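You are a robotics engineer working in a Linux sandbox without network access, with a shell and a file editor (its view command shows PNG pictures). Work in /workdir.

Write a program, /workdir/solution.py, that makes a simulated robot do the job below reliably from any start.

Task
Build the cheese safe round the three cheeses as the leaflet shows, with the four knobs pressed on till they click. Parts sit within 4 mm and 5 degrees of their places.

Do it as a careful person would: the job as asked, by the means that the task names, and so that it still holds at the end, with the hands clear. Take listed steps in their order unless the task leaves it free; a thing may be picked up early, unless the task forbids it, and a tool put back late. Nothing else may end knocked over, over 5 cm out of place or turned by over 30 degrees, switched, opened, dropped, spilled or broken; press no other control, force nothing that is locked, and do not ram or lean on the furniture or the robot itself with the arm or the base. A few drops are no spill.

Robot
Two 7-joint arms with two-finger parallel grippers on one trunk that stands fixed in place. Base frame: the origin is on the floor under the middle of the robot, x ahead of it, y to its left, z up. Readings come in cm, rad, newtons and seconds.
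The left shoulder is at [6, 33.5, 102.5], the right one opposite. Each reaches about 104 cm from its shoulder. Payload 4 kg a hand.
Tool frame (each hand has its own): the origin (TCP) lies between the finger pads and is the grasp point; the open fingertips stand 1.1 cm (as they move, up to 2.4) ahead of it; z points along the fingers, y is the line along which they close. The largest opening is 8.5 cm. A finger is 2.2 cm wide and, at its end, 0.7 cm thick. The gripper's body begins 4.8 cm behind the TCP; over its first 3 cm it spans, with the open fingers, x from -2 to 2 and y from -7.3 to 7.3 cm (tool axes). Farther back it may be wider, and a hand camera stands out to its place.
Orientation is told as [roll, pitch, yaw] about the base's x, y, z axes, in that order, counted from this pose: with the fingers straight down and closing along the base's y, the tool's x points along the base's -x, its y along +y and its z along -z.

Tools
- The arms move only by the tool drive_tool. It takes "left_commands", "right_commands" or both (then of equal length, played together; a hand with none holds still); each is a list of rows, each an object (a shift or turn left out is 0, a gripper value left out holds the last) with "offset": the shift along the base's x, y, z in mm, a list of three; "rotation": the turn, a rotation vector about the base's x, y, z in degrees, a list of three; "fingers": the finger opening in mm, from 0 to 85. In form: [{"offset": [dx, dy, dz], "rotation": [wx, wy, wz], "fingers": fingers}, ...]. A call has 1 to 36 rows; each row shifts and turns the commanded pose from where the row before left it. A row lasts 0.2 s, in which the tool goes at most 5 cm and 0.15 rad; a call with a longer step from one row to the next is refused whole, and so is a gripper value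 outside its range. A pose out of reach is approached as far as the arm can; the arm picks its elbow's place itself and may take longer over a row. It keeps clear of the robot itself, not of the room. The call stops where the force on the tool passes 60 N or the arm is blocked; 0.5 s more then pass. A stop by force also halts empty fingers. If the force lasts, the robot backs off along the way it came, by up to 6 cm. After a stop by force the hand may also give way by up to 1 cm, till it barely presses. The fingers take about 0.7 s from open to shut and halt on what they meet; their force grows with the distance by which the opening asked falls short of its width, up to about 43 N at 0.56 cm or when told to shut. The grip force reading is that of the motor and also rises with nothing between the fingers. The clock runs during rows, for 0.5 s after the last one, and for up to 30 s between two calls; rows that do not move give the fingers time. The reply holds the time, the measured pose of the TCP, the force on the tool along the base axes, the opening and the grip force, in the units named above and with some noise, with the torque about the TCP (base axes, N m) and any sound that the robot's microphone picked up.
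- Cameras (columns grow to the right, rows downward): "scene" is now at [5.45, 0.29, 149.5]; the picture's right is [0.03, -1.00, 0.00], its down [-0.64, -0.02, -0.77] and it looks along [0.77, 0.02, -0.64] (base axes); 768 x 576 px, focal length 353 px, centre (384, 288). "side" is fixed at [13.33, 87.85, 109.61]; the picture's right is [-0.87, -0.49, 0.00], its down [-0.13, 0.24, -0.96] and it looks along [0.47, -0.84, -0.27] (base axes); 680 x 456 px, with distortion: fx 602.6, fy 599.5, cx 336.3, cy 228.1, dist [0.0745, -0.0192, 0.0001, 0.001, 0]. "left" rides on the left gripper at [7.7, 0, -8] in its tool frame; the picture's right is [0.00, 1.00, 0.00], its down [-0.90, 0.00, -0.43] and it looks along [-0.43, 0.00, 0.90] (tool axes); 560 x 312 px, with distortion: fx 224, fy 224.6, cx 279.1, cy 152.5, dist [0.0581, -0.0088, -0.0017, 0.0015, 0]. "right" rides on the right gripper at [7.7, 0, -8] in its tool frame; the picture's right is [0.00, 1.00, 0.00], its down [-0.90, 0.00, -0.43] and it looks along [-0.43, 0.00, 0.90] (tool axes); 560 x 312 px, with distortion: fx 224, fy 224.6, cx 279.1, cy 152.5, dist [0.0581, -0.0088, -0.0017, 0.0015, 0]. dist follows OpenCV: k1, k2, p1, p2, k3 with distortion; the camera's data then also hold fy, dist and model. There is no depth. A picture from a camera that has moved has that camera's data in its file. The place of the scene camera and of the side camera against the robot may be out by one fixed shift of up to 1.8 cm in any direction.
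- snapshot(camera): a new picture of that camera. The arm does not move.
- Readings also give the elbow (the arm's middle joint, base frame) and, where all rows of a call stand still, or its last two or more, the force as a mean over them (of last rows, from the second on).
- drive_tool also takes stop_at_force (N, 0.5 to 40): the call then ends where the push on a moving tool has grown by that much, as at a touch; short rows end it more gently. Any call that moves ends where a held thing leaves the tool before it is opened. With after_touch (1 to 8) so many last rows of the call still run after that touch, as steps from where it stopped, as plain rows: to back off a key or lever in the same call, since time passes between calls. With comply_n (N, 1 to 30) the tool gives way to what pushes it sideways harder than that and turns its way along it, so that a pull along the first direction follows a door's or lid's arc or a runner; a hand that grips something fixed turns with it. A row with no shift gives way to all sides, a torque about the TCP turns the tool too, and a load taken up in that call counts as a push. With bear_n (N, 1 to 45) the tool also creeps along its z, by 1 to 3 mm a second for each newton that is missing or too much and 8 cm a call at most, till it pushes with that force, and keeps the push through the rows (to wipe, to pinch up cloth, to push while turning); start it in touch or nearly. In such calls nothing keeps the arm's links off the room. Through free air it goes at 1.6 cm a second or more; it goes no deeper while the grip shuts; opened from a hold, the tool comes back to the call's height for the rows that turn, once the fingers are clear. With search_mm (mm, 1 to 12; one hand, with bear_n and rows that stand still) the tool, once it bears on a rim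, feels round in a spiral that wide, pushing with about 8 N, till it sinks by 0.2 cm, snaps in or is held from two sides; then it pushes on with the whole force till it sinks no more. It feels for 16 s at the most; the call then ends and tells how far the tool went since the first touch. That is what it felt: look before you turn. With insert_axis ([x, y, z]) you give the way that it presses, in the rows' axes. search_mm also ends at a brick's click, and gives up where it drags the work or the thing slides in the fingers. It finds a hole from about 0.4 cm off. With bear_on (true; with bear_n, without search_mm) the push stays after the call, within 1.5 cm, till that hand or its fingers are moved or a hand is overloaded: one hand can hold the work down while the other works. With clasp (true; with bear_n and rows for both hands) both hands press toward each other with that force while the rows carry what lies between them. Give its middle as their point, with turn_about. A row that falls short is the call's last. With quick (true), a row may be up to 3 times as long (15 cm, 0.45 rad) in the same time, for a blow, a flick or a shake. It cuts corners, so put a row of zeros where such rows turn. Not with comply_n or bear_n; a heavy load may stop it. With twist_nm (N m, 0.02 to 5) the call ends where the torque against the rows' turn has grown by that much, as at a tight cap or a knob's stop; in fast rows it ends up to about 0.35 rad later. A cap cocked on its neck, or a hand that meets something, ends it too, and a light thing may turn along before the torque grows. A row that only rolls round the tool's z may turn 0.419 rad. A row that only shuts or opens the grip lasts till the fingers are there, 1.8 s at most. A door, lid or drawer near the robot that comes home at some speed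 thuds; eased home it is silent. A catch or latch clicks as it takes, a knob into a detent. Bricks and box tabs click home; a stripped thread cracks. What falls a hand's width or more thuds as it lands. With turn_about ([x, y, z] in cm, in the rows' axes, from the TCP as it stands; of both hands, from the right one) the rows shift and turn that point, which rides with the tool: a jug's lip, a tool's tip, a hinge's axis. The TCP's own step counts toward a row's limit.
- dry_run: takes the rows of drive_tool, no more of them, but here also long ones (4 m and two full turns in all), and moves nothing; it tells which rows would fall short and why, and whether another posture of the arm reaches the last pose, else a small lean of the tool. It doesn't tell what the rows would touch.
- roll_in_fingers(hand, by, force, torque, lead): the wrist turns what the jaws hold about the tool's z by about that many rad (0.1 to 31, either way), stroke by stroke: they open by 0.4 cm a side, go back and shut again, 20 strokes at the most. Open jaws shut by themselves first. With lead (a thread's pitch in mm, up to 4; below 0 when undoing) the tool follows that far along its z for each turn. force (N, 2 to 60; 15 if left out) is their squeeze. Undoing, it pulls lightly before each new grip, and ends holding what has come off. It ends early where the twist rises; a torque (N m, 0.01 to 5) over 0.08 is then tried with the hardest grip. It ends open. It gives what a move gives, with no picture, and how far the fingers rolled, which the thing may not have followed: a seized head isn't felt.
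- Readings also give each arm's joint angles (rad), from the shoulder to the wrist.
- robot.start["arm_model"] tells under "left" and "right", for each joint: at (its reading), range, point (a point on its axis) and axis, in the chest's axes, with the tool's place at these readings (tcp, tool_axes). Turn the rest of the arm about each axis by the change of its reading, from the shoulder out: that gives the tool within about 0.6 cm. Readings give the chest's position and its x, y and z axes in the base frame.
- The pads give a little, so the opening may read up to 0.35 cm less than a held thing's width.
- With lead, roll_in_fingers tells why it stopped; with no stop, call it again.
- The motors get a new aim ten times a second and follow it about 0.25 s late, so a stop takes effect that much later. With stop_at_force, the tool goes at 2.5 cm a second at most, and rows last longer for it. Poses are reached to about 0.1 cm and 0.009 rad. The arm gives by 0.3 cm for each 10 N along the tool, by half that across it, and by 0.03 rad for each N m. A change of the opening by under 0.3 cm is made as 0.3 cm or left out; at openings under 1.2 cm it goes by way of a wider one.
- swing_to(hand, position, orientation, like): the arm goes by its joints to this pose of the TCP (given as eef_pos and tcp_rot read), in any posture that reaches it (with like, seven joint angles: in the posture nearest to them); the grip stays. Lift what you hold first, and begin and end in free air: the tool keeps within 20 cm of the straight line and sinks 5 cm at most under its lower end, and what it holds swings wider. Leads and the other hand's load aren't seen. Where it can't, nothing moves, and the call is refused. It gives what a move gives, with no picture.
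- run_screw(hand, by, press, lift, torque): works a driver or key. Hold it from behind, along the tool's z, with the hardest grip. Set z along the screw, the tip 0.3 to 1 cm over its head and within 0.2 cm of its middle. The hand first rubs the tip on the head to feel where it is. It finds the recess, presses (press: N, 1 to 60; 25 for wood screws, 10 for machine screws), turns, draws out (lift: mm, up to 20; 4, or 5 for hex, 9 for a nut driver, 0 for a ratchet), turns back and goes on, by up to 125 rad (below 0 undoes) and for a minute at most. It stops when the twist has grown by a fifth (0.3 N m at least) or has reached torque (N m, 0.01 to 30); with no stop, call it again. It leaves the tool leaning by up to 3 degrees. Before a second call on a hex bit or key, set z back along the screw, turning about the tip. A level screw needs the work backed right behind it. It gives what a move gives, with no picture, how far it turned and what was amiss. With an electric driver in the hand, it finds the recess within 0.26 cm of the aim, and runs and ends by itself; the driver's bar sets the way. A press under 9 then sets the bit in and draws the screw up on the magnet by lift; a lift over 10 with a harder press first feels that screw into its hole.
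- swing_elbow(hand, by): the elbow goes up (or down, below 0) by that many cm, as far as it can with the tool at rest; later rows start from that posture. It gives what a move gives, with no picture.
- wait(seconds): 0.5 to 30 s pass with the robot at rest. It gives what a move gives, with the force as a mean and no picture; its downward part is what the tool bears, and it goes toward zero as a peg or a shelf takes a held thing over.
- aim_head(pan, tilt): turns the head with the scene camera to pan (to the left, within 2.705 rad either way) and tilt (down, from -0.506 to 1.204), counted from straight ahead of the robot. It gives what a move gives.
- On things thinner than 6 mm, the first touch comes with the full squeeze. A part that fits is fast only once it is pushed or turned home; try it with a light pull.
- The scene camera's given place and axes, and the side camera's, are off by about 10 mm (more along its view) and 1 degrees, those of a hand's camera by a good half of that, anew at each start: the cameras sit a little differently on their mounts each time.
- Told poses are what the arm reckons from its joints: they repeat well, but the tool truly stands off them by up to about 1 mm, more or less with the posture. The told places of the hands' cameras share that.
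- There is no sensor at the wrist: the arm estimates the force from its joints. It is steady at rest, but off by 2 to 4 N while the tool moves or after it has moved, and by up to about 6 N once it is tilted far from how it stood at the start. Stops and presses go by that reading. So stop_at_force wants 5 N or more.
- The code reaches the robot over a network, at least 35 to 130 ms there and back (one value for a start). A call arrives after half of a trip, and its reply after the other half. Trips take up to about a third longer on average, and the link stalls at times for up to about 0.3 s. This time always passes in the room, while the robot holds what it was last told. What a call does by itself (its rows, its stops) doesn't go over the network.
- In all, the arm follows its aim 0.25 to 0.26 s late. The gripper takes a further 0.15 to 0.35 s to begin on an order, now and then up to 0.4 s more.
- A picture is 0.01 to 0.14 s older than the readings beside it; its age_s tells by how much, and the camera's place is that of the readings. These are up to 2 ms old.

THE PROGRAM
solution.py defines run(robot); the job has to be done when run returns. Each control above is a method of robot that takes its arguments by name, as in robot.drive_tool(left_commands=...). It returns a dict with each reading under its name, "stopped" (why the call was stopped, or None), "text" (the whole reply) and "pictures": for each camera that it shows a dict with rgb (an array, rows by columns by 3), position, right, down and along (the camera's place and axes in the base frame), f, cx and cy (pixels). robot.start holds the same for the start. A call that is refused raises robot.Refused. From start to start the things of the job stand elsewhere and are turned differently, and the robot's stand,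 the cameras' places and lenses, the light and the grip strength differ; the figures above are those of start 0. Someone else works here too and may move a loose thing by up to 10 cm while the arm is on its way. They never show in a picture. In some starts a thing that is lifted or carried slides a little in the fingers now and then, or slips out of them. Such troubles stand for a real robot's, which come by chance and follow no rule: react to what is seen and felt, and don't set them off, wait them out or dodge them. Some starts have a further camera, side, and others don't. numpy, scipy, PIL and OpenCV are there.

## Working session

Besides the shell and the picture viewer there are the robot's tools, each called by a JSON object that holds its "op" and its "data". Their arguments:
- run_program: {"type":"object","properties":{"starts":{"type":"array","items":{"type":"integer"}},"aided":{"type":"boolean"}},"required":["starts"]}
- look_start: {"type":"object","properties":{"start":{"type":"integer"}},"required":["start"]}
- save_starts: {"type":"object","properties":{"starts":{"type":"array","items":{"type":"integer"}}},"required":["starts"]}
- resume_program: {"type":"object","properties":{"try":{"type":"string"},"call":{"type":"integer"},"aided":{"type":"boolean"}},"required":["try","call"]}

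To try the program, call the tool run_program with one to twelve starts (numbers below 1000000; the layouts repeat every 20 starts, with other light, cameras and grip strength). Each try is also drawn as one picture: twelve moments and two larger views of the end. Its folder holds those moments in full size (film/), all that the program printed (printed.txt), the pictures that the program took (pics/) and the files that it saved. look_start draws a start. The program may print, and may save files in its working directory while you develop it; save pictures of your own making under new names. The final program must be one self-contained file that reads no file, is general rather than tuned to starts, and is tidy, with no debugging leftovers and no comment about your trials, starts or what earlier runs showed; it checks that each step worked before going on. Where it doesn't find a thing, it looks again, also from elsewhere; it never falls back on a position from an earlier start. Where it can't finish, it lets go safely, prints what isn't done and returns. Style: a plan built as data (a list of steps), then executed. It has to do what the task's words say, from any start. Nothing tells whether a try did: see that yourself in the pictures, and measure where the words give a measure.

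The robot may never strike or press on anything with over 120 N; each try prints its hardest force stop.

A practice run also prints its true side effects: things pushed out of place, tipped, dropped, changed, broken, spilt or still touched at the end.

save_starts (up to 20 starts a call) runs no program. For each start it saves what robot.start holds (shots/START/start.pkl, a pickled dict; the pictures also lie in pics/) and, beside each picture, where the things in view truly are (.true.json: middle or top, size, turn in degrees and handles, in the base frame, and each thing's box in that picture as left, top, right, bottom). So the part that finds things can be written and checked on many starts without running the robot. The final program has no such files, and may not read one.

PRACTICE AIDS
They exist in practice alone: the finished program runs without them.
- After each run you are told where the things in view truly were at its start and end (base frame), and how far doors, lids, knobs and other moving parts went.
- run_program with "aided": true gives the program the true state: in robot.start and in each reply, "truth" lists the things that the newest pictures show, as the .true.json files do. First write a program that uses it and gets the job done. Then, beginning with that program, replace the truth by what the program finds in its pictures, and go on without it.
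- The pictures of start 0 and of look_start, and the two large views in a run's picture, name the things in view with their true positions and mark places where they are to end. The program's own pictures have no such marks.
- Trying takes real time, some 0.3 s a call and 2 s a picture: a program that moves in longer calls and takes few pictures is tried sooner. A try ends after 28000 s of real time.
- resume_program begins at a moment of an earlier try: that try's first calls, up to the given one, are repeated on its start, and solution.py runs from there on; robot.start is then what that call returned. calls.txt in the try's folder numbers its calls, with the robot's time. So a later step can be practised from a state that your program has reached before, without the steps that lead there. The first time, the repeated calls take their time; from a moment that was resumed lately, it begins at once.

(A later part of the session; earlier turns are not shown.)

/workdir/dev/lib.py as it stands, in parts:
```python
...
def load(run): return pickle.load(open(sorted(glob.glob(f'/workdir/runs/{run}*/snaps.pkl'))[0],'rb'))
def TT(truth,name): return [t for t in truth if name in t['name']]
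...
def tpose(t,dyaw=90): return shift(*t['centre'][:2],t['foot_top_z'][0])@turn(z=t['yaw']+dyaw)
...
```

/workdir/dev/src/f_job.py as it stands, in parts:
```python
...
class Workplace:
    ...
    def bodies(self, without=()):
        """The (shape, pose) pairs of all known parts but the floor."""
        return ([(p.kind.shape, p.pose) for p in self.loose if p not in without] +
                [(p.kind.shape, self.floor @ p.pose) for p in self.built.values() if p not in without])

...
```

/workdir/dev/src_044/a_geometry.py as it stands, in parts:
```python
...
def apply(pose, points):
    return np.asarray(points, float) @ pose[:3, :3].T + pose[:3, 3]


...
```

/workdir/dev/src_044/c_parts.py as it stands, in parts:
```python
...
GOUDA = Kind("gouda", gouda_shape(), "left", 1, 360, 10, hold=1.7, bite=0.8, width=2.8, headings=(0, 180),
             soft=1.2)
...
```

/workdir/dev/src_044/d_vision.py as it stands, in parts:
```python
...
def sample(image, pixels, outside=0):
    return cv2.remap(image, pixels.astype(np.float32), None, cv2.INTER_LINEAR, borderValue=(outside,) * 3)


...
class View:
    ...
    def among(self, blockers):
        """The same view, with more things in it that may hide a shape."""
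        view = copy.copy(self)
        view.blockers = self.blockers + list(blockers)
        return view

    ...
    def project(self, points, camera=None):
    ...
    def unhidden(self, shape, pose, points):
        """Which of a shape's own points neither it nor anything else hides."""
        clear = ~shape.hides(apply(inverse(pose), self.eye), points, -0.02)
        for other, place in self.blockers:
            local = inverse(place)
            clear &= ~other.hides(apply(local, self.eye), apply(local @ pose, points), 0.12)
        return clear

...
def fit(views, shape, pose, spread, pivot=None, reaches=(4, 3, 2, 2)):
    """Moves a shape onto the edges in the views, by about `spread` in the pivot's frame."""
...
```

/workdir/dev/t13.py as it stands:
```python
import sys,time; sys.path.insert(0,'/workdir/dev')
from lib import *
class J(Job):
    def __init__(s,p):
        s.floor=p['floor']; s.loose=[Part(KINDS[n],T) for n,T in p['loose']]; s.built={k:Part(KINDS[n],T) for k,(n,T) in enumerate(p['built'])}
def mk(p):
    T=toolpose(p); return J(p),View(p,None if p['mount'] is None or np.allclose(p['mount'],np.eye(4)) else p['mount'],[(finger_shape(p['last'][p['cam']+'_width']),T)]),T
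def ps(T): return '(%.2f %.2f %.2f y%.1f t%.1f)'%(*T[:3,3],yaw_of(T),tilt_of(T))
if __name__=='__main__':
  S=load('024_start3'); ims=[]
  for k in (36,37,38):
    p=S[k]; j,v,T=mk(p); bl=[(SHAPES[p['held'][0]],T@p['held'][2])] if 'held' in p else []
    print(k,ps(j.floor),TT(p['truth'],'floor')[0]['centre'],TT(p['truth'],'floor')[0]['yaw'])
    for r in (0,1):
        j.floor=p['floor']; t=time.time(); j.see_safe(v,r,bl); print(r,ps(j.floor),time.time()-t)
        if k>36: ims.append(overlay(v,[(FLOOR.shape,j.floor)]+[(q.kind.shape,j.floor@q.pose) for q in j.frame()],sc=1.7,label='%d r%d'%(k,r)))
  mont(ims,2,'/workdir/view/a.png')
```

View /workdir/view/leaf3.png

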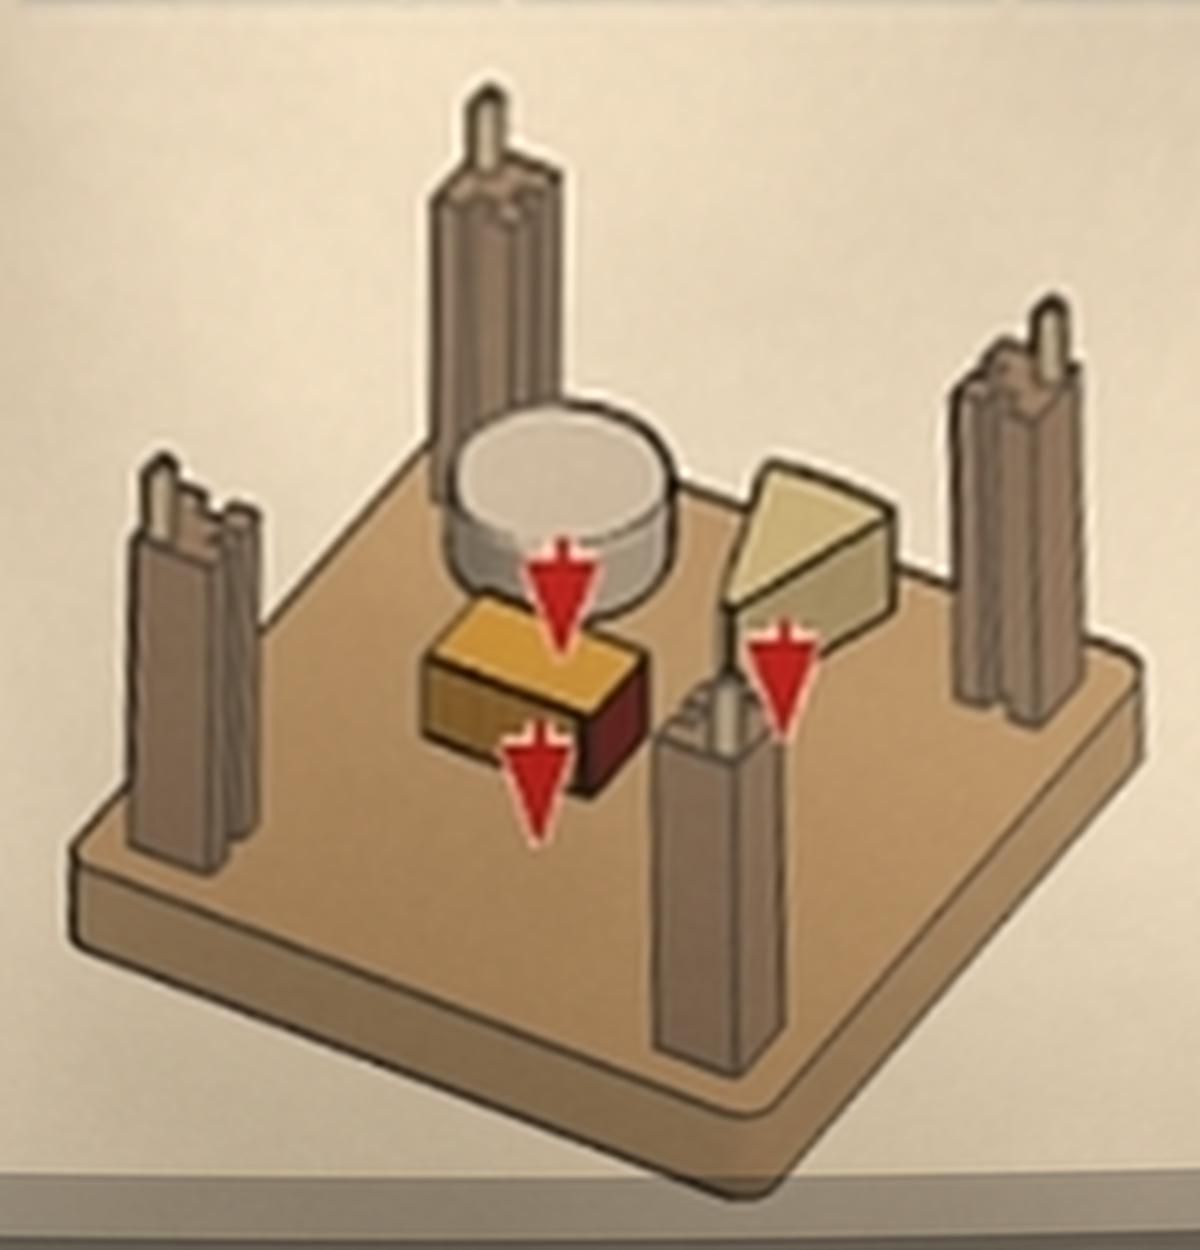

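```bash
cd /workdir
cat > dev/t45.py <<'E'
"""tones of the gouda's ends, with the truth"""
import sys,time; sys.path.insert(0,'/workdir/dev')
from t13 import *
R=[]
for f in sorted(glob.glob('/workdir/runs/0[234]*/snaps.pkl')):
  run=f.split('/')[-2]
  if int(run[:3])<28: continue
  S=pickle.load(open(f,'rb'))
  for k,p in enumerate(S):
    if p['cam']!='left' or p.get('mount') is None or not p.get('truth') or 'held' in p or not any(w in p['name'] for w in('gouda','cheeses','camembert','wedge')): continue
    t=TT(p['truth'],'gouda')
    if not t: continue
    j,v,T=mk(p); P=tpose(t[0],0); s=fit([v],GOUDA.shape,P,GOUDA.doubt*.5)
    if s.support<0.6: continue
    P=s.pose; v=v.among([b for b in j.bodies() if b[0] is not GOUDA.shape])
    for end in(1,-1):
        pts=np.array([(2.3*end,y,z) for y in(-.6,.6) for z in(1.1,1.5)])
        if not v.unhidden(GOUDA.shape,P,pts).all(): continue
        q=v.project(apply(P,[(2.3*end,-1.4,0),(2.3*end,1.4,0),(2.3*end,1.4,2.6),(2.3*end,-1.4,2.6)]))
        if (q<3).any() or (q>v.size-4).any(): continue
        area=abs(cv2.contourArea(q.astype(np.float32))); thick=area/max(np.linalg.norm(q[0]-q[1]),np.linalg.norm(q[1]-q[2]))
        tn=sample(v.tones,v.project(apply(P,pts))[None])[0].mean(0); top=sample(v.tones,v.project(apply(P,[(0,0,2.6)]))[None])[0,0]
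        R.append((end,thick,*tn,*top,P[2,3]>75.5,int(run[:3]),int(run.split('start')[1]),k))
R=np.array(R); np.save('/tmp/wax.npy',R)
for end in(1,-1):
  for onfloor in(0,1):
    for lo,hi in((0,2),(2,3),(3,4),(4,6),(6,8),(8,99)):
        r=R[(R[:,0]==end)&(R[:,1]>=lo)&(R[:,1]<hi)&(R[:,8]==onfloor)]
        if len(r): print(end,'floor' if onfloor else 'tray ',lo,hi,len(r),'rg',np.percentile(r[:,2],[0,50,100]).round(2),'gb',np.percentile(r[:,3],[0,50,100]).round(2),'L',np.percentile(r[:,4],[0,50,100]).round(2),'rg-gb',np.percentile(r[:,2]-r[:,3],[0,50,100]).round(2))
E
time python3 dev/t45.py
```

```text
1 tray  0 2 1 rg [0.22 0.22 0.22] gb [0.21 0.21 0.21] L [-0.19 -0.19 -0.19] rg-gb [0.01 0.01 0.01]
1 tray  2 3 4 rg [0.18 0.23 0.27] gb [0.1  0.25 0.31] L [-0.67 -0.55 -0.32] rg-gb [-0.04 -0.02  0.08]
1 tray  3 4 16 rg [0.26 0.31 0.36] gb [0.22 0.3  0.34] L [-0.87 -0.69 -0.56] rg-gb [-0.05  0.03  0.1 ]
1 tray  4 6 38 rg [0.28 0.41 0.52] gb [0.16 0.23 0.34] L [-1.   -0.9  -0.71] rg-gb [0.   0.17 0.34]
1 tray  6 8 12 rg [0.29 0.52 0.69] gb [0.05 0.13 0.22] L [-1.3  -1.01 -0.49] rg-gb [0.17 0.34 0.52]
1 tray  8 99 83 rg [0.29 0.72 1.08] gb [-0.03  0.04  0.11] L [-1.19 -0.96 -0.61] rg-gb [0.24 0.65 1.01]
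1 floor 0 2 3 rg [0.25 0.25 0.27] gb [0.54 0.56 0.57] L [-0.15  0.04  0.05] rg-gb [-0.31 -0.3  -0.3 ]
1 floor 3 4 21 rg [0.45 0.54 0.65] gb [0.66 0.81 0.94] L [-0.83 -0.64 -0.53] rg-gb [-0.41 -0.24 -0.16]
1 floor 4 6 50 rg [0.49 0.65 0.75] gb [0.66 0.77 0.94] L [-0.94 -0.77 -0.62] rg-gb [-0.32 -0.13  0.06]
1 floor 6 8 8 rg [0.62 0.71 0.78] gb [0.67 0.75 0.85] L [-0.91 -0.82 -0.77] rg-gb [-0.16 -0.05  0.07]
1 floor 8 99 34 rg [0.8  0.91 1.04] gb [0.58 0.66 0.76] L [-1.02 -0.97 -0.88] rg-gb [0.11 0.25 0.38]
-1 tray  0 2 6 rg [0.12 0.14 0.18] gb [0.27 0.32 0.35] L [-0.45 -0.33 -0.2 ] rg-gb [-0.2  -0.16 -0.14]
-1 floor 0 2 4 rg [0.28 0.31 0.34] gb [0.69 0.71 0.76] L [-0.35 -0.29 -0.18] rg-gb [-0.42 -0.41 -0.4 ]
-1 floor 3 4 1 rg [0.35 0.35 0.35] gb [0.81 0.81 0.81] L [-0.25 -0.25 -0.25] rg-gb [-0.46 -0.46 -0.46]
-1 floor 4 6 2 rg [0.35 0.36 0.37] gb [0.77 0.8  0.84] L [-0.28 -0.25 -0.22] rg-gb [-0.47 -0.44 -0.42]
-1 floor 8 99 35 rg [0.38 0.44 0.46] gb [0.91 0.98 1.05] L [-0.83 -0.64 -0.53] rg-gb [-0.61 -0.55 -0.48]
real	0m21.716s
user	0m16.932s
sys	0m2.640s
```

```bash
cd /workdir; cat dev/leaf.py | head -40; cat dev/t14.py | head -30; ls runs/008_start31 runs/008_start31/pics | head -40
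```

```text
import numpy as np, cv2, pickle
from scipy.optimize import least_squares
S=pickle.load(open('runs/008_start31/snaps.pkl','rb'))
BL=np.array([76.862,28.368,74]);BR=np.array([79.725,-14.406,74])
e=(BR-BL)/np.linalg.norm(BR-BL); back=np.cross([0,0,1],e); c=(BL+BR)/2
up=back*np.sin(np.radians(28))+np.array([0,0,np.cos(np.radians(28))])
def rect(p,u,v,s=100,W=9,H=8):
    t=c+e*(u-.5)*42+up*(1-v)*29.7
    X,Y=np.meshgrid((np.arange(W*s)/s-W/2),(np.arange(H*s)/s-H/2))
    P=t+X[...,None]*e-Y[...,None]*up-p['position']
    Pc=P@np.array([p['right'],p['down'],p['along']]).T
    K=np.array([[p['f'],0,p['cx']],[0,p['fy'],p['cy']],[0,0,1.]])
    uv=cv2.projectPoints(Pc.reshape(-1,3),np.zeros(3),np.zeros(3),K,np.array(p['dist']))[0].reshape(*X.shape,2).astype(np.float32)
    return cv2.remap(p['rgb'][:,:,::-1].astype(np.float32),uv,None,cv2.INTER_LANCZOS4)
for name,k,u,v in (('3',0,.62,.29),('4',4,.86,.29),('5',12,.14,.57)):
    ims=[rect(S[k+j],u,v) for j in range(4)]
    g0=cv2.cvtColor(ims[0],cv2.COLOR_BGR2GRAY); acc=[ims[0]]
    m=np.zeros(g0.shape,np.uint8); m[150:620,180:720]=1
    for i in ims[1:]:
        Wm=np.eye(3,dtype=np.float32)
        _,Wm=cv2.findTransformECC(g0,cv2.cvtColor(i,cv2.COLOR_BGR2GRAY),Wm,cv2.MOTION_HOMOGRAPHY,(3,200,1e-7),m,5)
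        acc.append(cv2.warpPerspective(i,Wm,g0.shape[::-1],flags=cv2.INTER_CUBIC|cv2.WARP_INVERSE_MAP))
    a=np.mean(acc,0); a=a+0.8*(a-cv2.GaussianBlur(a,(0,0),4))
    cv2.imwrite(f'view/leaf{name}.png',cv2.resize(np.clip(a*1.3,0,255).astype(np.uint8)[60:760,120:780],None,fx=1.6,fy=1.6,interpolation=cv2.INTER_CUBIC))
import sys; sys.path.insert(0,'/workdir/dev')
from lib import *
import json
def crop(ss):
    st=pickle.load(open(f'shots/{ss}/start.pkl','rb')); p=st['pictures']['scene']; v=View(p)
    t=json.load(open(f'shots/{ss}/pics/000_scene.true.json'))['things']; f=TT(t,'floor')
    if not f: return None
    c=np.array(f[0]['centre'])+(24,0,8); px=v.project(c[None])[0].astype(int)
    return cv2.resize(cv2.copyMakeBorder(p['rgb'][:,:,::-1],200,200,200,200,0)[px[1]+200-115:px[1]+200+65,px[0]+200-140:px[0]+200+140],None,fx=4,fy=4,interpolation=cv2.INTER_CUBIC)
ref=crop(3); sift=cv2.SIFT_create(); m=np.zeros(ref.shape[:2],np.uint8); m[160:570,270:880]=255
k0,d0=sift.detectAndCompute(ref,m); ims=[]
for s in range(20):
    best=(0,None)
    for ss in (s,s+20):
        im=crop(ss)
        if im is None: continue
        k,d=sift.detectAndCompute(im,None); M=[a for a,b in cv2.BFMatcher().knnMatch(d0,d,k=2) if a.distance<.8*b.distance]
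        if len(M)<8: continue
        H,inl=cv2.findHomography(np.float32([k[a.trainIdx].pt for a in M]),np.float32([k0[a.queryIdx].pt for a in M]),cv2.RANSAC,4)
        if inl.sum()>best[0]: best=(inl.sum(),cv2.warpPerspective(im,H,ref.shape[1::-1]))
    im=cv2.resize(best[1][210:345,585:875],None,fx=.9,fy=.9); cv2.putText(im,str(s),(2,12),0,.45,(0,0,255),1); ims.append(im)
mont(ims,5,'view/a.png')
runs/008_start31:
calls.txt
film
film.png
pics
printed.txt
snaps.pkl
solution.py

runs/008_start31/pics:
000_left.json
000_left.png
000_right.json
000_right.png
000_scene.json
000_scene.png
000_side.json
000_side.png
005_left.json
005_left.png
008_left.json
008_left.png
011_left.json
011_left.png
015_left.json
015_left.png
018_left.json
018_left.png
021_left.json
021_left.png
025_left.json
025_left.png
028_left.json
028_left.png
032_left.json
032_left.png
035_left.json
035_left.png
039_left.json
039_left.png
```

```bash
cd /workdir; wc -l dev/src/*.py
```

```text
   87 dev/src/a_geometry.py
  141 dev/src/b_shapes.py
  242 dev/src/c_parts.py
  302 dev/src/d_vision.py
  241 dev/src/e_arm.py
  778 dev/src/f_job.py
   86 dev/src/g_plan.py
 1877 total
```

```bash
cd /workdir/dev; cat src/a_geometry.py src/b_shapes.py src/c_parts.py
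```

```text
"""Builds the cheese safe round the three cheeses, as its leaflet shows.

Lengths are in cm and angles in degrees. A pose is a 4 x 4 matrix in the base frame.
"""
import copy
import itertools
from dataclasses import dataclass, replace
from functools import cache

import cv2
import numpy as np
from scipy.spatial import ConvexHull
from scipy.spatial.transform import Rotation


# ---------------------------------------------------------------- poses

def shift(x=0.0, y=0.0, z=0.0):
    pose = np.eye(4)
    pose[:3, 3] = x, y, z
    return pose


def turn(x=0.0, y=0.0, z=0.0):
    """The pose that turns by this rotation vector."""
    pose = np.eye(4)
    pose[:3, :3] = cv2.Rodrigues(np.radians([x, y, z]))[0]
    return pose


def nudge(six):
    return shift(*six[:3]) @ turn(*six[3:])


def inverse(pose):
    return np.linalg.inv(pose)


def apply(pose, points):
    return np.asarray(points, float) @ pose[:3, :3].T + pose[:3, 3]


def rotation_vector(pose):
    return Rotation.from_matrix(pose[:3, :3]).as_rotvec(degrees=True)


def yaw_of(pose):
    """The direction of a pose's x, read from its y so that a lean about y leaves it alone."""
    return np.degrees(np.arctan2(-pose[0, 1], pose[1, 1]))


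def at_level(pose, z):
    return shift(z=z - pose[2, 3]) @ pose


def wrap(angle, period=360):
    return (angle + period / 2) % period - period / 2


def apart(a, b):
    """The level distance between two poses."""
    return np.linalg.norm(a[:2, 3] - b[:2, 3])


def unit(vectors):
    return vectors / (np.linalg.norm(vectors, axis=-1, keepdims=True) + 1e-9)


def solve(residuals, spread, start=None, rounds=4):
    """Robust least squares, each unknown held to zero by its prior spread.

    The residuals are in units of their own error.
    """
    spread = np.asarray(spread, float)
    free = np.flatnonzero(spread)
    x = np.zeros(len(spread)) if start is None else start.copy()
    now = residuals(x)
    slopes = np.stack([(residuals(x + np.eye(len(x))[k] * 0.01) - now) / 0.01 for k in free], 1)
    prior = np.diag(spread[free] ** -2.0)
    for k in range(rounds):
        scale = max(1.0, 1.5 * np.median(abs(now))) if k == 0 else 1.0
        weighted = slopes.T / (1 + (now / scale) ** 2)
        normal = weighted @ slopes + prior
        x[free] -= np.linalg.solve(normal, weighted @ now + prior @ x[free])
        now = residuals(x)
    return x


# ---------------------------------------------------------------- what the parts look like

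def oblong(x, y, centre=(0, 0)):
    return np.array([(x, y), (-x, y), (-x, -y), (x, -y)]) / 2 + centre


def circle(radius, centre=(0, 0), count=24):
    angles = np.linspace(0, 2 * np.pi, count, endpoint=False)
    return radius * np.c_[np.cos(angles), np.sin(angles)] + centre


def rounded(side, radius):
    arcs = circle(radius, count=16)
    return np.array([corner + arcs[(4 * k + n) % 16]
                     for k, corner in enumerate(oblong(side - 2 * radius, side - 2 * radius))
                     for n in range(5)])


def at_height(outline, z):
    return np.c_[outline, np.full(len(outline), z)]


def along(path, step):
    """Evenly spaced points on a path, off its corners, and the path's direction at each."""
    legs = np.diff(path, axis=0)
    ends = np.r_[0, np.cumsum(np.linalg.norm(legs, axis=1))]
    count = max(1, round(ends[-1] / step))
    places = (np.arange(count) + 0.5) * ends[-1] / count
    leg = np.searchsorted(ends, places) - 1
    return path[leg] + unit(legs[leg]) * (places - ends[leg])[:, None], unit(legs[leg])


class Shape:
    """Convex bodies that hide what lies behind them, with the edges and colours that they show."""

    def __init__(self, step=0.5):
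        self.step, self.height = step, 0.0
        self.faces, self.clouds, self.lines, self.patches, self.telltales = [], [], [], [], []

    def body(self, corners):
        self.height = max(self.height, corners[:, 2].max())
        self.faces.append(np.unique(ConvexHull(corners).equations.round(5), axis=0))
        return self

    def block(self, outline, bottom, top):
        return self.body(np.r_[at_height(outline, bottom), at_height(outline, top)])

    def line(self, a, b, step=None):
        self.lines.append(along(np.array([a, b], float), step or self.step))
        return self

    def polygon(self, corners, step=None):
        for a, b in zip(corners, np.roll(corners, -1, 0)):
            self.line(a, b, step)
        return self

    def curve(self, path, step=None):
        self.lines.append(along(np.r_[path, path[:1]], step or self.step))
        return self

    def uprights(self, outline, bottom, top, step=None):
        for x, y in outline:
            self.line((x, y, bottom), (x, y, top), step)
        return self

    def prism(self, outline, bottom, top):
        self.block(outline, bottom, top).uprights(outline, bottom, top)
        return self.polygon(at_height(outline, top)).polygon(at_height(outline, bottom))

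    def turned(self, profile, centre=(0, 0), step=None):
        """A round body from its (radius, height) rings; its edge is its outline as seen."""
        rings = lambda count: np.concatenate([at_height(circle(r, centre, count), z) for r, z in profile])
        self.clouds.append((rings(36), step or self.step))
        return self.body(rings(12))

    def patch(self, colour, points, present=True):
        """Points where a colour shows, or where it must have ended."""
        self.patches.append((colour, np.asarray(points, float), present))
        return self

    def telltale(self, colour, points, present=True):
        """A patch that may be hidden, but where it isn't, tells a true pose from one that looks much like it."""
        self.telltales.append((colour, np.asarray(points, float), present))
        return self

    def moved(self, pose):
        """The same shape in another attitude."""
        shape = Shape(self.step)
        shape.faces = [faces @ inverse(pose) for faces in self.faces]
        shape.clouds = [(apply(pose, cloud), step) for cloud, step in self.clouds]
        shape.lines = [(apply(pose, points), directions @ pose[:3, :3].T) for points, directions in self.lines]
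        shape.patches = [(colour, apply(pose, points), present) for colour, points, present in self.patches]
        shape.height = max(cloud[:, 2].max() for cloud, _ in shape.clouds)
        return shape

    def edges(self, eye):
        """Points on the edges, and their directions, for an eye in the shape's own frame."""
        lines = list(self.lines)
        for cloud, step in self.clouds:
            ahead = unit(cloud.mean(0) - eye)
            sideways = np.linalg.svd(ahead[None])[2][1:]
            flat = (cloud - eye) @ sideways.T / ((cloud - eye) @ ahead)[:, None]
            ring = cv2.convexHull(flat.astype(np.float32), returnPoints=False)[:, 0]
            lines.append(along(cloud[np.r_[ring, ring[0]]], step))
        return tuple(np.concatenate(column) for column in zip(*lines))

    def hides(self, eye, points, margin):
        """Which points the bodies, grown by the margin, hide from the eye."""
        hidden = np.zeros(len(points), bool)
        for faces in self.faces:
            height = faces[:, :3] @ eye + faces[:, 3] - margin
            rate = (points - eye) @ faces[:, :3].T
            crossing = -height / np.where(abs(rate) < 1e-9, 1e-9, rate)
            enters = np.where(rate < 0, crossing, 0).max(1)
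            leaves = np.where(rate >= 0, crossing, 1).min(1)
            hidden |= enters < np.minimum(leaves, 1)
        return hidden

    def holds(self, points, margin):
        """Whether any of the points lies within the margin of a body."""
        return any(((points @ faces[:, :3].T + faces[:, 3]).max(1) < margin).any() for faces in self.faces)


class Assembly:
    """Shapes fixed to each other. The last flat one among them lends its colours to a search."""

    def __init__(self, members):
        self.members = members
        shape, pose = max(members, key=lambda member: ("oak" in (p[0] for p in member[0].patches), member[1][2, 3]))
        self.patches = [(colour, apply(pose, points), present) for colour, points, present in shape.patches]

    def edges(self, eye):
        found = [(shape.edges(apply(inverse(pose), eye)), pose) for shape, pose in self.members]
        return (np.concatenate([apply(pose, points) for (points, _), pose in found]),
                np.concatenate([directions @ pose[:3, :3].T for (_, directions), pose in found]))

    def hides(self, eye, points, margin):
        return np.any([shape.hides(apply(inverse(pose), eye), apply(inverse(pose), points), margin)
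                       for shape, pose in self.members], 0)


# A part's frame has its origin under its middle and z up. In the safe, x points to the back
# and y to the left, as the robot sees it.

TABLE = 74.0
TRAY = TABLE + 0.4
FLOOR_HEIGHT = 2.6
SOCKETS = oblong(14.4, 14.4)
TENON, POST_TOP, PIN_TIP = 1.7, 11.7, 14.1
PIN = (0.6, 0.6)
ROOF_HOLES = oblong(15.6, 15.6)
ROOF_THICKNESS = 1.2


def floor_shape():
    outline = rounded(19.0, 0.9)
    shape = Shape(1.5).block(outline, 0, FLOOR_HEIGHT).curve(at_height(outline, FLOOR_HEIGHT))
    for centre in SOCKETS:
        shape.polygon(at_height(oblong(1.26, 1.26, centre), FLOOR_HEIGHT), 0.35)
    shape.patch("dark", at_height(SOCKETS, FLOOR_HEIGHT))
    return shape.patch("oak", at_height(np.r_[circle(7.5, count=4), circle(3.5, count=4)], FLOOR_HEIGHT))


def post_shape():
    """The pin stands toward +x and +y, the grooves face -x and -y."""
    h, g, d = 1.1, 0.34, 0.5
    outline = np.array([(h, h), (-h, h), (-h, g), (-d, g), (-d, -g), (-h, -g), (-h, -h),
                        (-g, -h), (-g, -d), (g, -d), (g, -h), (h, -h)])
    body = oblong(2 * h, 2 * h)
    shape = Shape(0.4).block(body, TENON, POST_TOP).polygon(at_height(outline, POST_TOP))
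    shape.uprights([c for c in outline if abs(c).max() == h], TENON, POST_TOP, 0.9)
    shape.polygon(at_height(body, TENON))
    shape.turned([(0.4, POST_TOP), (0.4, PIN_TIP - 0.4), (0.22, PIN_TIP)], PIN, 0.3)
    shape.patch("walnut", at_height([(0.75, -0.75), (-0.75, 0.75), (-0.75, -0.75), (-0.1, -0.1)], POST_TOP))
    return shape.patch("beech", [(*PIN, PIN_TIP - 0.9)])


def pane_shape(height, colour, depth):
    outline = oblong(0.48, 13.24)
    shape = Shape(0.8).block(outline, 0, height).uprights(outline, height - 6, height)
    shape.polygon(at_height(outline, height))
    for y in (-6.62, 6.62):
        shape.line((-0.2, y, height), (0.2, y, height), 0.08)
    for y in (-6.2, -5.8, 5.8, 6.2):
        shape.telltale(colour, [(0, y, height)])
    shape.patch(colour, [(0, y, height - depth) for y in (-6, -3, 0, 3, 6)])
    return shape.patch(colour, [(0, y, height) for y in (-7.6, 7.6)], present=False)


def face_shape(height):
    """A pane as it shows from the side, with its window of gauze."""
    shape = Shape(0.6).prism(oblong(0.48, 13.24), 0, height)
    for x in (-0.24, 0.24):
        shape.polygon(np.c_[np.full(4, x), oblong(10.44, 7.0, (0, 4.9))])
    return shape


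def dome(radius, height, fillet):
    return [(radius - fillet * (1 - np.cos(a)), height - fillet * (1 - np.sin(a)))
            for a in np.linspace(0, np.pi / 2, 5)]


def knob_shape():
    shape = Shape(0.22).turned([(0.92, 0), (1.03, 0.2)] + dome(1.03, 1.95, 0.52))
    shape.curve(at_height(circle(0.47), 0))
    return shape.patch("brass", at_height(circle(0.5, count=5), 1.0))


def roof_shape():
    outline = rounded(18.2, 0.8)
    shape = Shape(1.2).block(outline, 0, ROOF_THICKNESS).curve(at_height(outline, ROOF_THICKNESS))
    for centre in ROOF_HOLES:
        shape.curve(at_height(circle(0.48, centre), ROOF_THICKNESS), 0.3)
    shape.polygon(at_height(oblong(0.83, 13.6, (-7.2, 0)), ROOF_THICKNESS), 0.7)
    shape.turned([(1.2, 2.1), (1.49, 2.4)] + dome(1.49, 4.2, 0.45), step=0.5)
    shape.patch("oak", at_height(oblong(9, 11), ROOF_THICKNESS))
    return shape.patch("walnut", [(0, 0, 3)])


def camembert_shape():
    shape = Shape(0.4).turned([(2.62, 0), (2.69, 0.1)] + dome(2.69, 2.57, 0.2))
    shape.patch("white", at_height(circle(1.7, count=6), 2.5))
    return shape.patch("white", at_height(circle(3.8, count=8), 2.5), present=False)


def wedge_shape():
    """The tip points to -x."""
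    outline = np.array([(-2.59, 0.21), (-2.59, -0.21)] +
                       [(2.59 - 0.23 * s * s, 1.78 * s) for s in np.linspace(-1, 1, 5)])
    shape = Shape(0.35).block(outline, 0, 3.2).uprights(outline[[0, 1, 2, -1]], 0, 3.2, 0.6)
    shape.polygon(at_height(outline, 3.2)).polygon(at_height(outline, 0), 0.6)
    shape.patch("cream", [(-1.3, 0, 3.2), (-0.3, 0, 3.2), (0.7, 0, 3.2), (1.7, 0.7, 3.2), (1.7, -0.7, 3.2)])
    return shape.patch("cream", at_height(circle(3.8, count=8), 3.2), present=False)


def gouda_shape():
    """The waxed end points to +x."""
    outline = oblong(4.6, 2.8)
    shape = Shape(0.35).block(outline, 0, 2.6).uprights(outline, 0, 2.6, 0.6)
    shape.polygon(at_height(outline, 2.6)).polygon(at_height(outline, 0), 0.6)
    for end in (2.3, -2.3):
        shape.telltale("wax", [(end, y, z) for y in (-0.6, 0.6) for z in (1.0, 1.4)], present=end > 0)
    return shape.patch("yellow", at_height(oblong(3, 1.4), 2.6))


def rack_shape():
    """The rack for the posts, the cleats for the panes behind it, and the rim of the tray round both."""
    outline, top = oblong(3.2, 20), 1.35
    shape = Shape(0.8).block(outline, 0, top).polygon(at_height(outline, top))
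    for y in (-7.8, -2.6, 2.6, 7.8):
        shape.polygon(at_height(oblong(1.33, 1.33, (0, y)), top), 0.4)
    for centre in itertools.product((6.1, 10.1, 14.1, 18.1), (-4.2, 4.2)):
        shape.block(oblong(2.0, 1.7, centre), 0, 1.8)
    for x, y in ((-9.7, -11.8), (21.1, 11.8)):
        shape.block(oblong(0.6, 24, (x, 0)), 0, 0.8).block(oblong(31, 0.6, (5.7, y)), 0, 0.8)
    return shape.patch("beech", [(0, y, top) for y in (-5.2, 0, 5.2)])


def pad_reach(opening):
    """How far the fingertips stand ahead of the TCP."""
    return np.sqrt(5.7 ** 2 - (opening / 2 - 0.5) ** 2) - 3.35


def finger_shape(opening):
    """The fingers and their links in the tool's frame, as far as the hand's camera sees them."""
    shape, tip, inner = Shape(), pad_reach(opening), opening / 2
    for side in (1, -1):
        shape.block(oblong(2.2, 1.4, (0, side * (inner + 0.85))), tip - 3.8, tip)
        shape.block(oblong(3.9, 4.6, (0, side * (inner + 2.3))), -9, tip - 3.6)
    return shape


@cache
def hand_points(opening):
    """Points all over the hand, in the tool's frame."""
    tip, inner = pad_reach(opening), opening / 2
    knuckle = np.array([inner + 2.55, tip - 5.1])
    links = [((inner + 0.35, tip - 0.3), (inner + 0.7, tip - 0.9), 0.35, 1.1),
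             ((inner + 0.7, tip - 0.9), (inner + 0.7, tip - 3.7), 0.7, 1.1),
             ((inner + 0.8, tip - 3.9), knuckle, 0.6, 1.4),
             (knuckle, (5.5 + 0.08 * opening, -6.4 - 0.27 * opening), 0.6, 1.4),
             ((inner + 0.75, tip - 4.45), (1.3, -7.7), 0.6, 2.0)]
    half = [(x, y, z) for a, b, radius, depth in links for centre in np.linspace(a, b, 6)
            for y, z in circle(radius, centre, 8) for x in np.linspace(-depth, depth, int(depth / 0.3) + 2)]
    for box in (((-5.5, 0, -12), (4, 4.5, -8)), ((6.3, 0, -11.7), (10, 1.3, -8)), ((3, 0, -17), (8, 4.8, -13))):
        half += itertools.product(*(np.linspace(a, b, int((b - a) / 0.9) + 2) for a, b in zip(*box)))
    wrist = [at_height(circle(4.7), z) for z in np.arange(-13, -32, -1.5)]
    return np.concatenate([half, np.array(half) * (1, -1, 1), *wrist])


LEANS = (0, 5, 10, 15, 20, 25, 30)
SEEN = 0.42     # the least support that counts as a sighting


@dataclass(frozen=True)
class Kind:
    """A kind of part, and how it is handled."""
    name: str
    shape: Shape
    hand: str
    count: int
    period: float           # the turn after which it looks the same; 0 if it is round
    yaw_step: float         # of the search
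    evidence: float = SEEN  # the support that it takes where it stands; a plain shape needs more
    hold: float = 0.0       # the height at which the pads take it
    bite: float = 0.0       # how far the fingertips reach below that
    width: float = 0.0      # between the pads
    headings: tuple = ()    # where on it the hand's camera may stand
    leans: tuple = LEANS    # how far the hand may raise its camera's side
    pitches: tuple = (0,)   # how far it may lean sideways to reach a thin part
    face: Shape = None      # of a pane, which the camera of the hand that holds it sees edge on only
    ways: tuple = (0,)      # the turns in which it may be seated
    play: float = 1.8       # how much wider the fingers open round it
    soft: float = 0.0       # if a firm grip would dent it: the force that carries it, in newtons
    stands: float = 0.0     # how far it rises till it is free of what it stands in
    entry: float = 0.0      # the height over its seat at which it meets the safe
    glance: tuple = (0, 0, 7)   # from there: toward the camera, sideways and up, for the last look
    wobble: float = 0.0     # how far it may lean where it stands
    fallen: bool = False    # whether this is how it lies after a fall

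    @property
    def doubt(self):
        """How far off a first guess at a standing part may be."""
        return np.array([0.5, 0.5, 0.1, self.wobble, self.wobble, 4 * (self.period > 0)])

    @property
    def reach_over(self):
        """How far the fingertips reach below its top."""
        return self.shape.height - self.hold + self.bite

    def handle(self, pose):
        """The upright frame at the point where the pads take a part that has this pose."""
        return shift(*apply(pose, (0, 0, self.hold))) @ turn(z=yaw_of(pose))

    def sits(self, place, seen):
        """Whether it is seen on its seat. Only a cheese can stand a little off; the rest fit or don't."""
        off = inverse(self.handle(place)) @ self.handle(seen)
        aside = abs(off[0, 3]) if self.face else np.linalg.norm(off[:2, 3])
        return aside < (0.22 if self.soft else 0.6) and abs(off[2, 3]) < 0.45 and abs(yaw_of(off)) < 3

    def around(self, guess):
        """Poses to fit from. A pane's long edges fit nearly as well anywhere along it."""
        ways = itertools.product((0, 0.3, -0.3, 0.6, -0.6), range(-5, 6)) if self.face else [(0, 0)]
        return [guess @ shift(*way) for way in ways]

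    def attitudes(self, about=0.0):
        return [turn(z=about + yaw) for yaw in np.arange(-self.period / 2, self.period / 2, self.yaw_step)] or [np.eye(4)]

    def grip(self, heading, lean):
        """The tool in the part's frame. A leaning hand takes it higher, to keep its tips off the ground."""
        height = self.hold + min(np.sin(np.radians(abs(lean))), self.bite - 0.2)
        return hand_pose((0, 0, height), heading, lean) @ shift(z=self.bite - pad_reach(self.width))


def every(step):
    return tuple(range(0, 360, step))


FLOOR = Kind("floor", floor_shape(), "right", 1, 90, 4)
POST = Kind("post", post_shape(), "right", 4, 360, 15, hold=10.0, bite=1.5, width=2.2, headings=every(90),
            stands=2.2, entry=TENON, glance=(-1.5, 0, 2.5), wobble=2)
PANEL = Kind("panel", pane_shape(9.8, "ivory", 0.05), "right", 3, 180, 3, evidence=0.6, hold=9.2, bite=0.7, width=0.48,
             headings=(90, 270), pitches=(0, 3, -3, 6, -6, 9, -9), face=face_shape(9.8),
             ways=(0, 180), play=1.2, stands=2.5, entry=10.0, glance=(0, 3.5, 3), wobble=2)
DOOR = replace(PANEL, name="door", shape=pane_shape(13.4, "green", 0.8), face=face_shape(13.4), count=1, hold=12.7,
               bite=0.8, ways=(0,), play=1.8, entry=11.2, glance=(0, 3.5, 2), wobble=4)
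KNOB = Kind("knob", knob_shape(), "right", 4, 0, 360, hold=1.1, bite=0.7, width=2.04, headings=every(45),
            ways=every(30), entry=1.2, glance=(-2.5, 0, 1.5))
ROOF = Kind("roof", roof_shape(), "left", 1, 360, 4, hold=3.1, bite=1.1, width=2.98, headings=every(90),
            entry=2.4, glance=(0, 15, 1.5))
CAMEMBERT = Kind("camembert", camembert_shape(), "left", 1, 0, 360, hold=1.7, bite=0.8, width=5.3,
                 headings=every(45), ways=every(30), soft=1.6)
WEDGE = Kind("wedge", wedge_shape(), "left", 1, 360, 10, hold=1.9, bite=1.0, width=5.2, headings=(90, 270),
             soft=1.2)
GOUDA = Kind("gouda", gouda_shape(), "left", 1, 360, 10, hold=1.7, bite=0.8, width=2.8, headings=(0, 180),
             soft=1.2)
UPTURNED_KNOB = replace(KNOB, shape=KNOB.shape.moved(shift(z=1.95) @ turn(y=180)), hold=1.05, leans=(-30, 0, 42),
                        wobble=8, fallen=True)
LYING_KNOB = replace(UPTURNED_KNOB, shape=KNOB.shape.moved(shift(-0.97, 0, 1.03) @ turn(y=90)), period=360, yaw_step=15,
                     headings=every(90), wobble=0)
RACK = rack_shape()
PARTS = (POST, KNOB, DOOR, PANEL, ROOF, GOUDA, CAMEMBERT, WEDGE)
```

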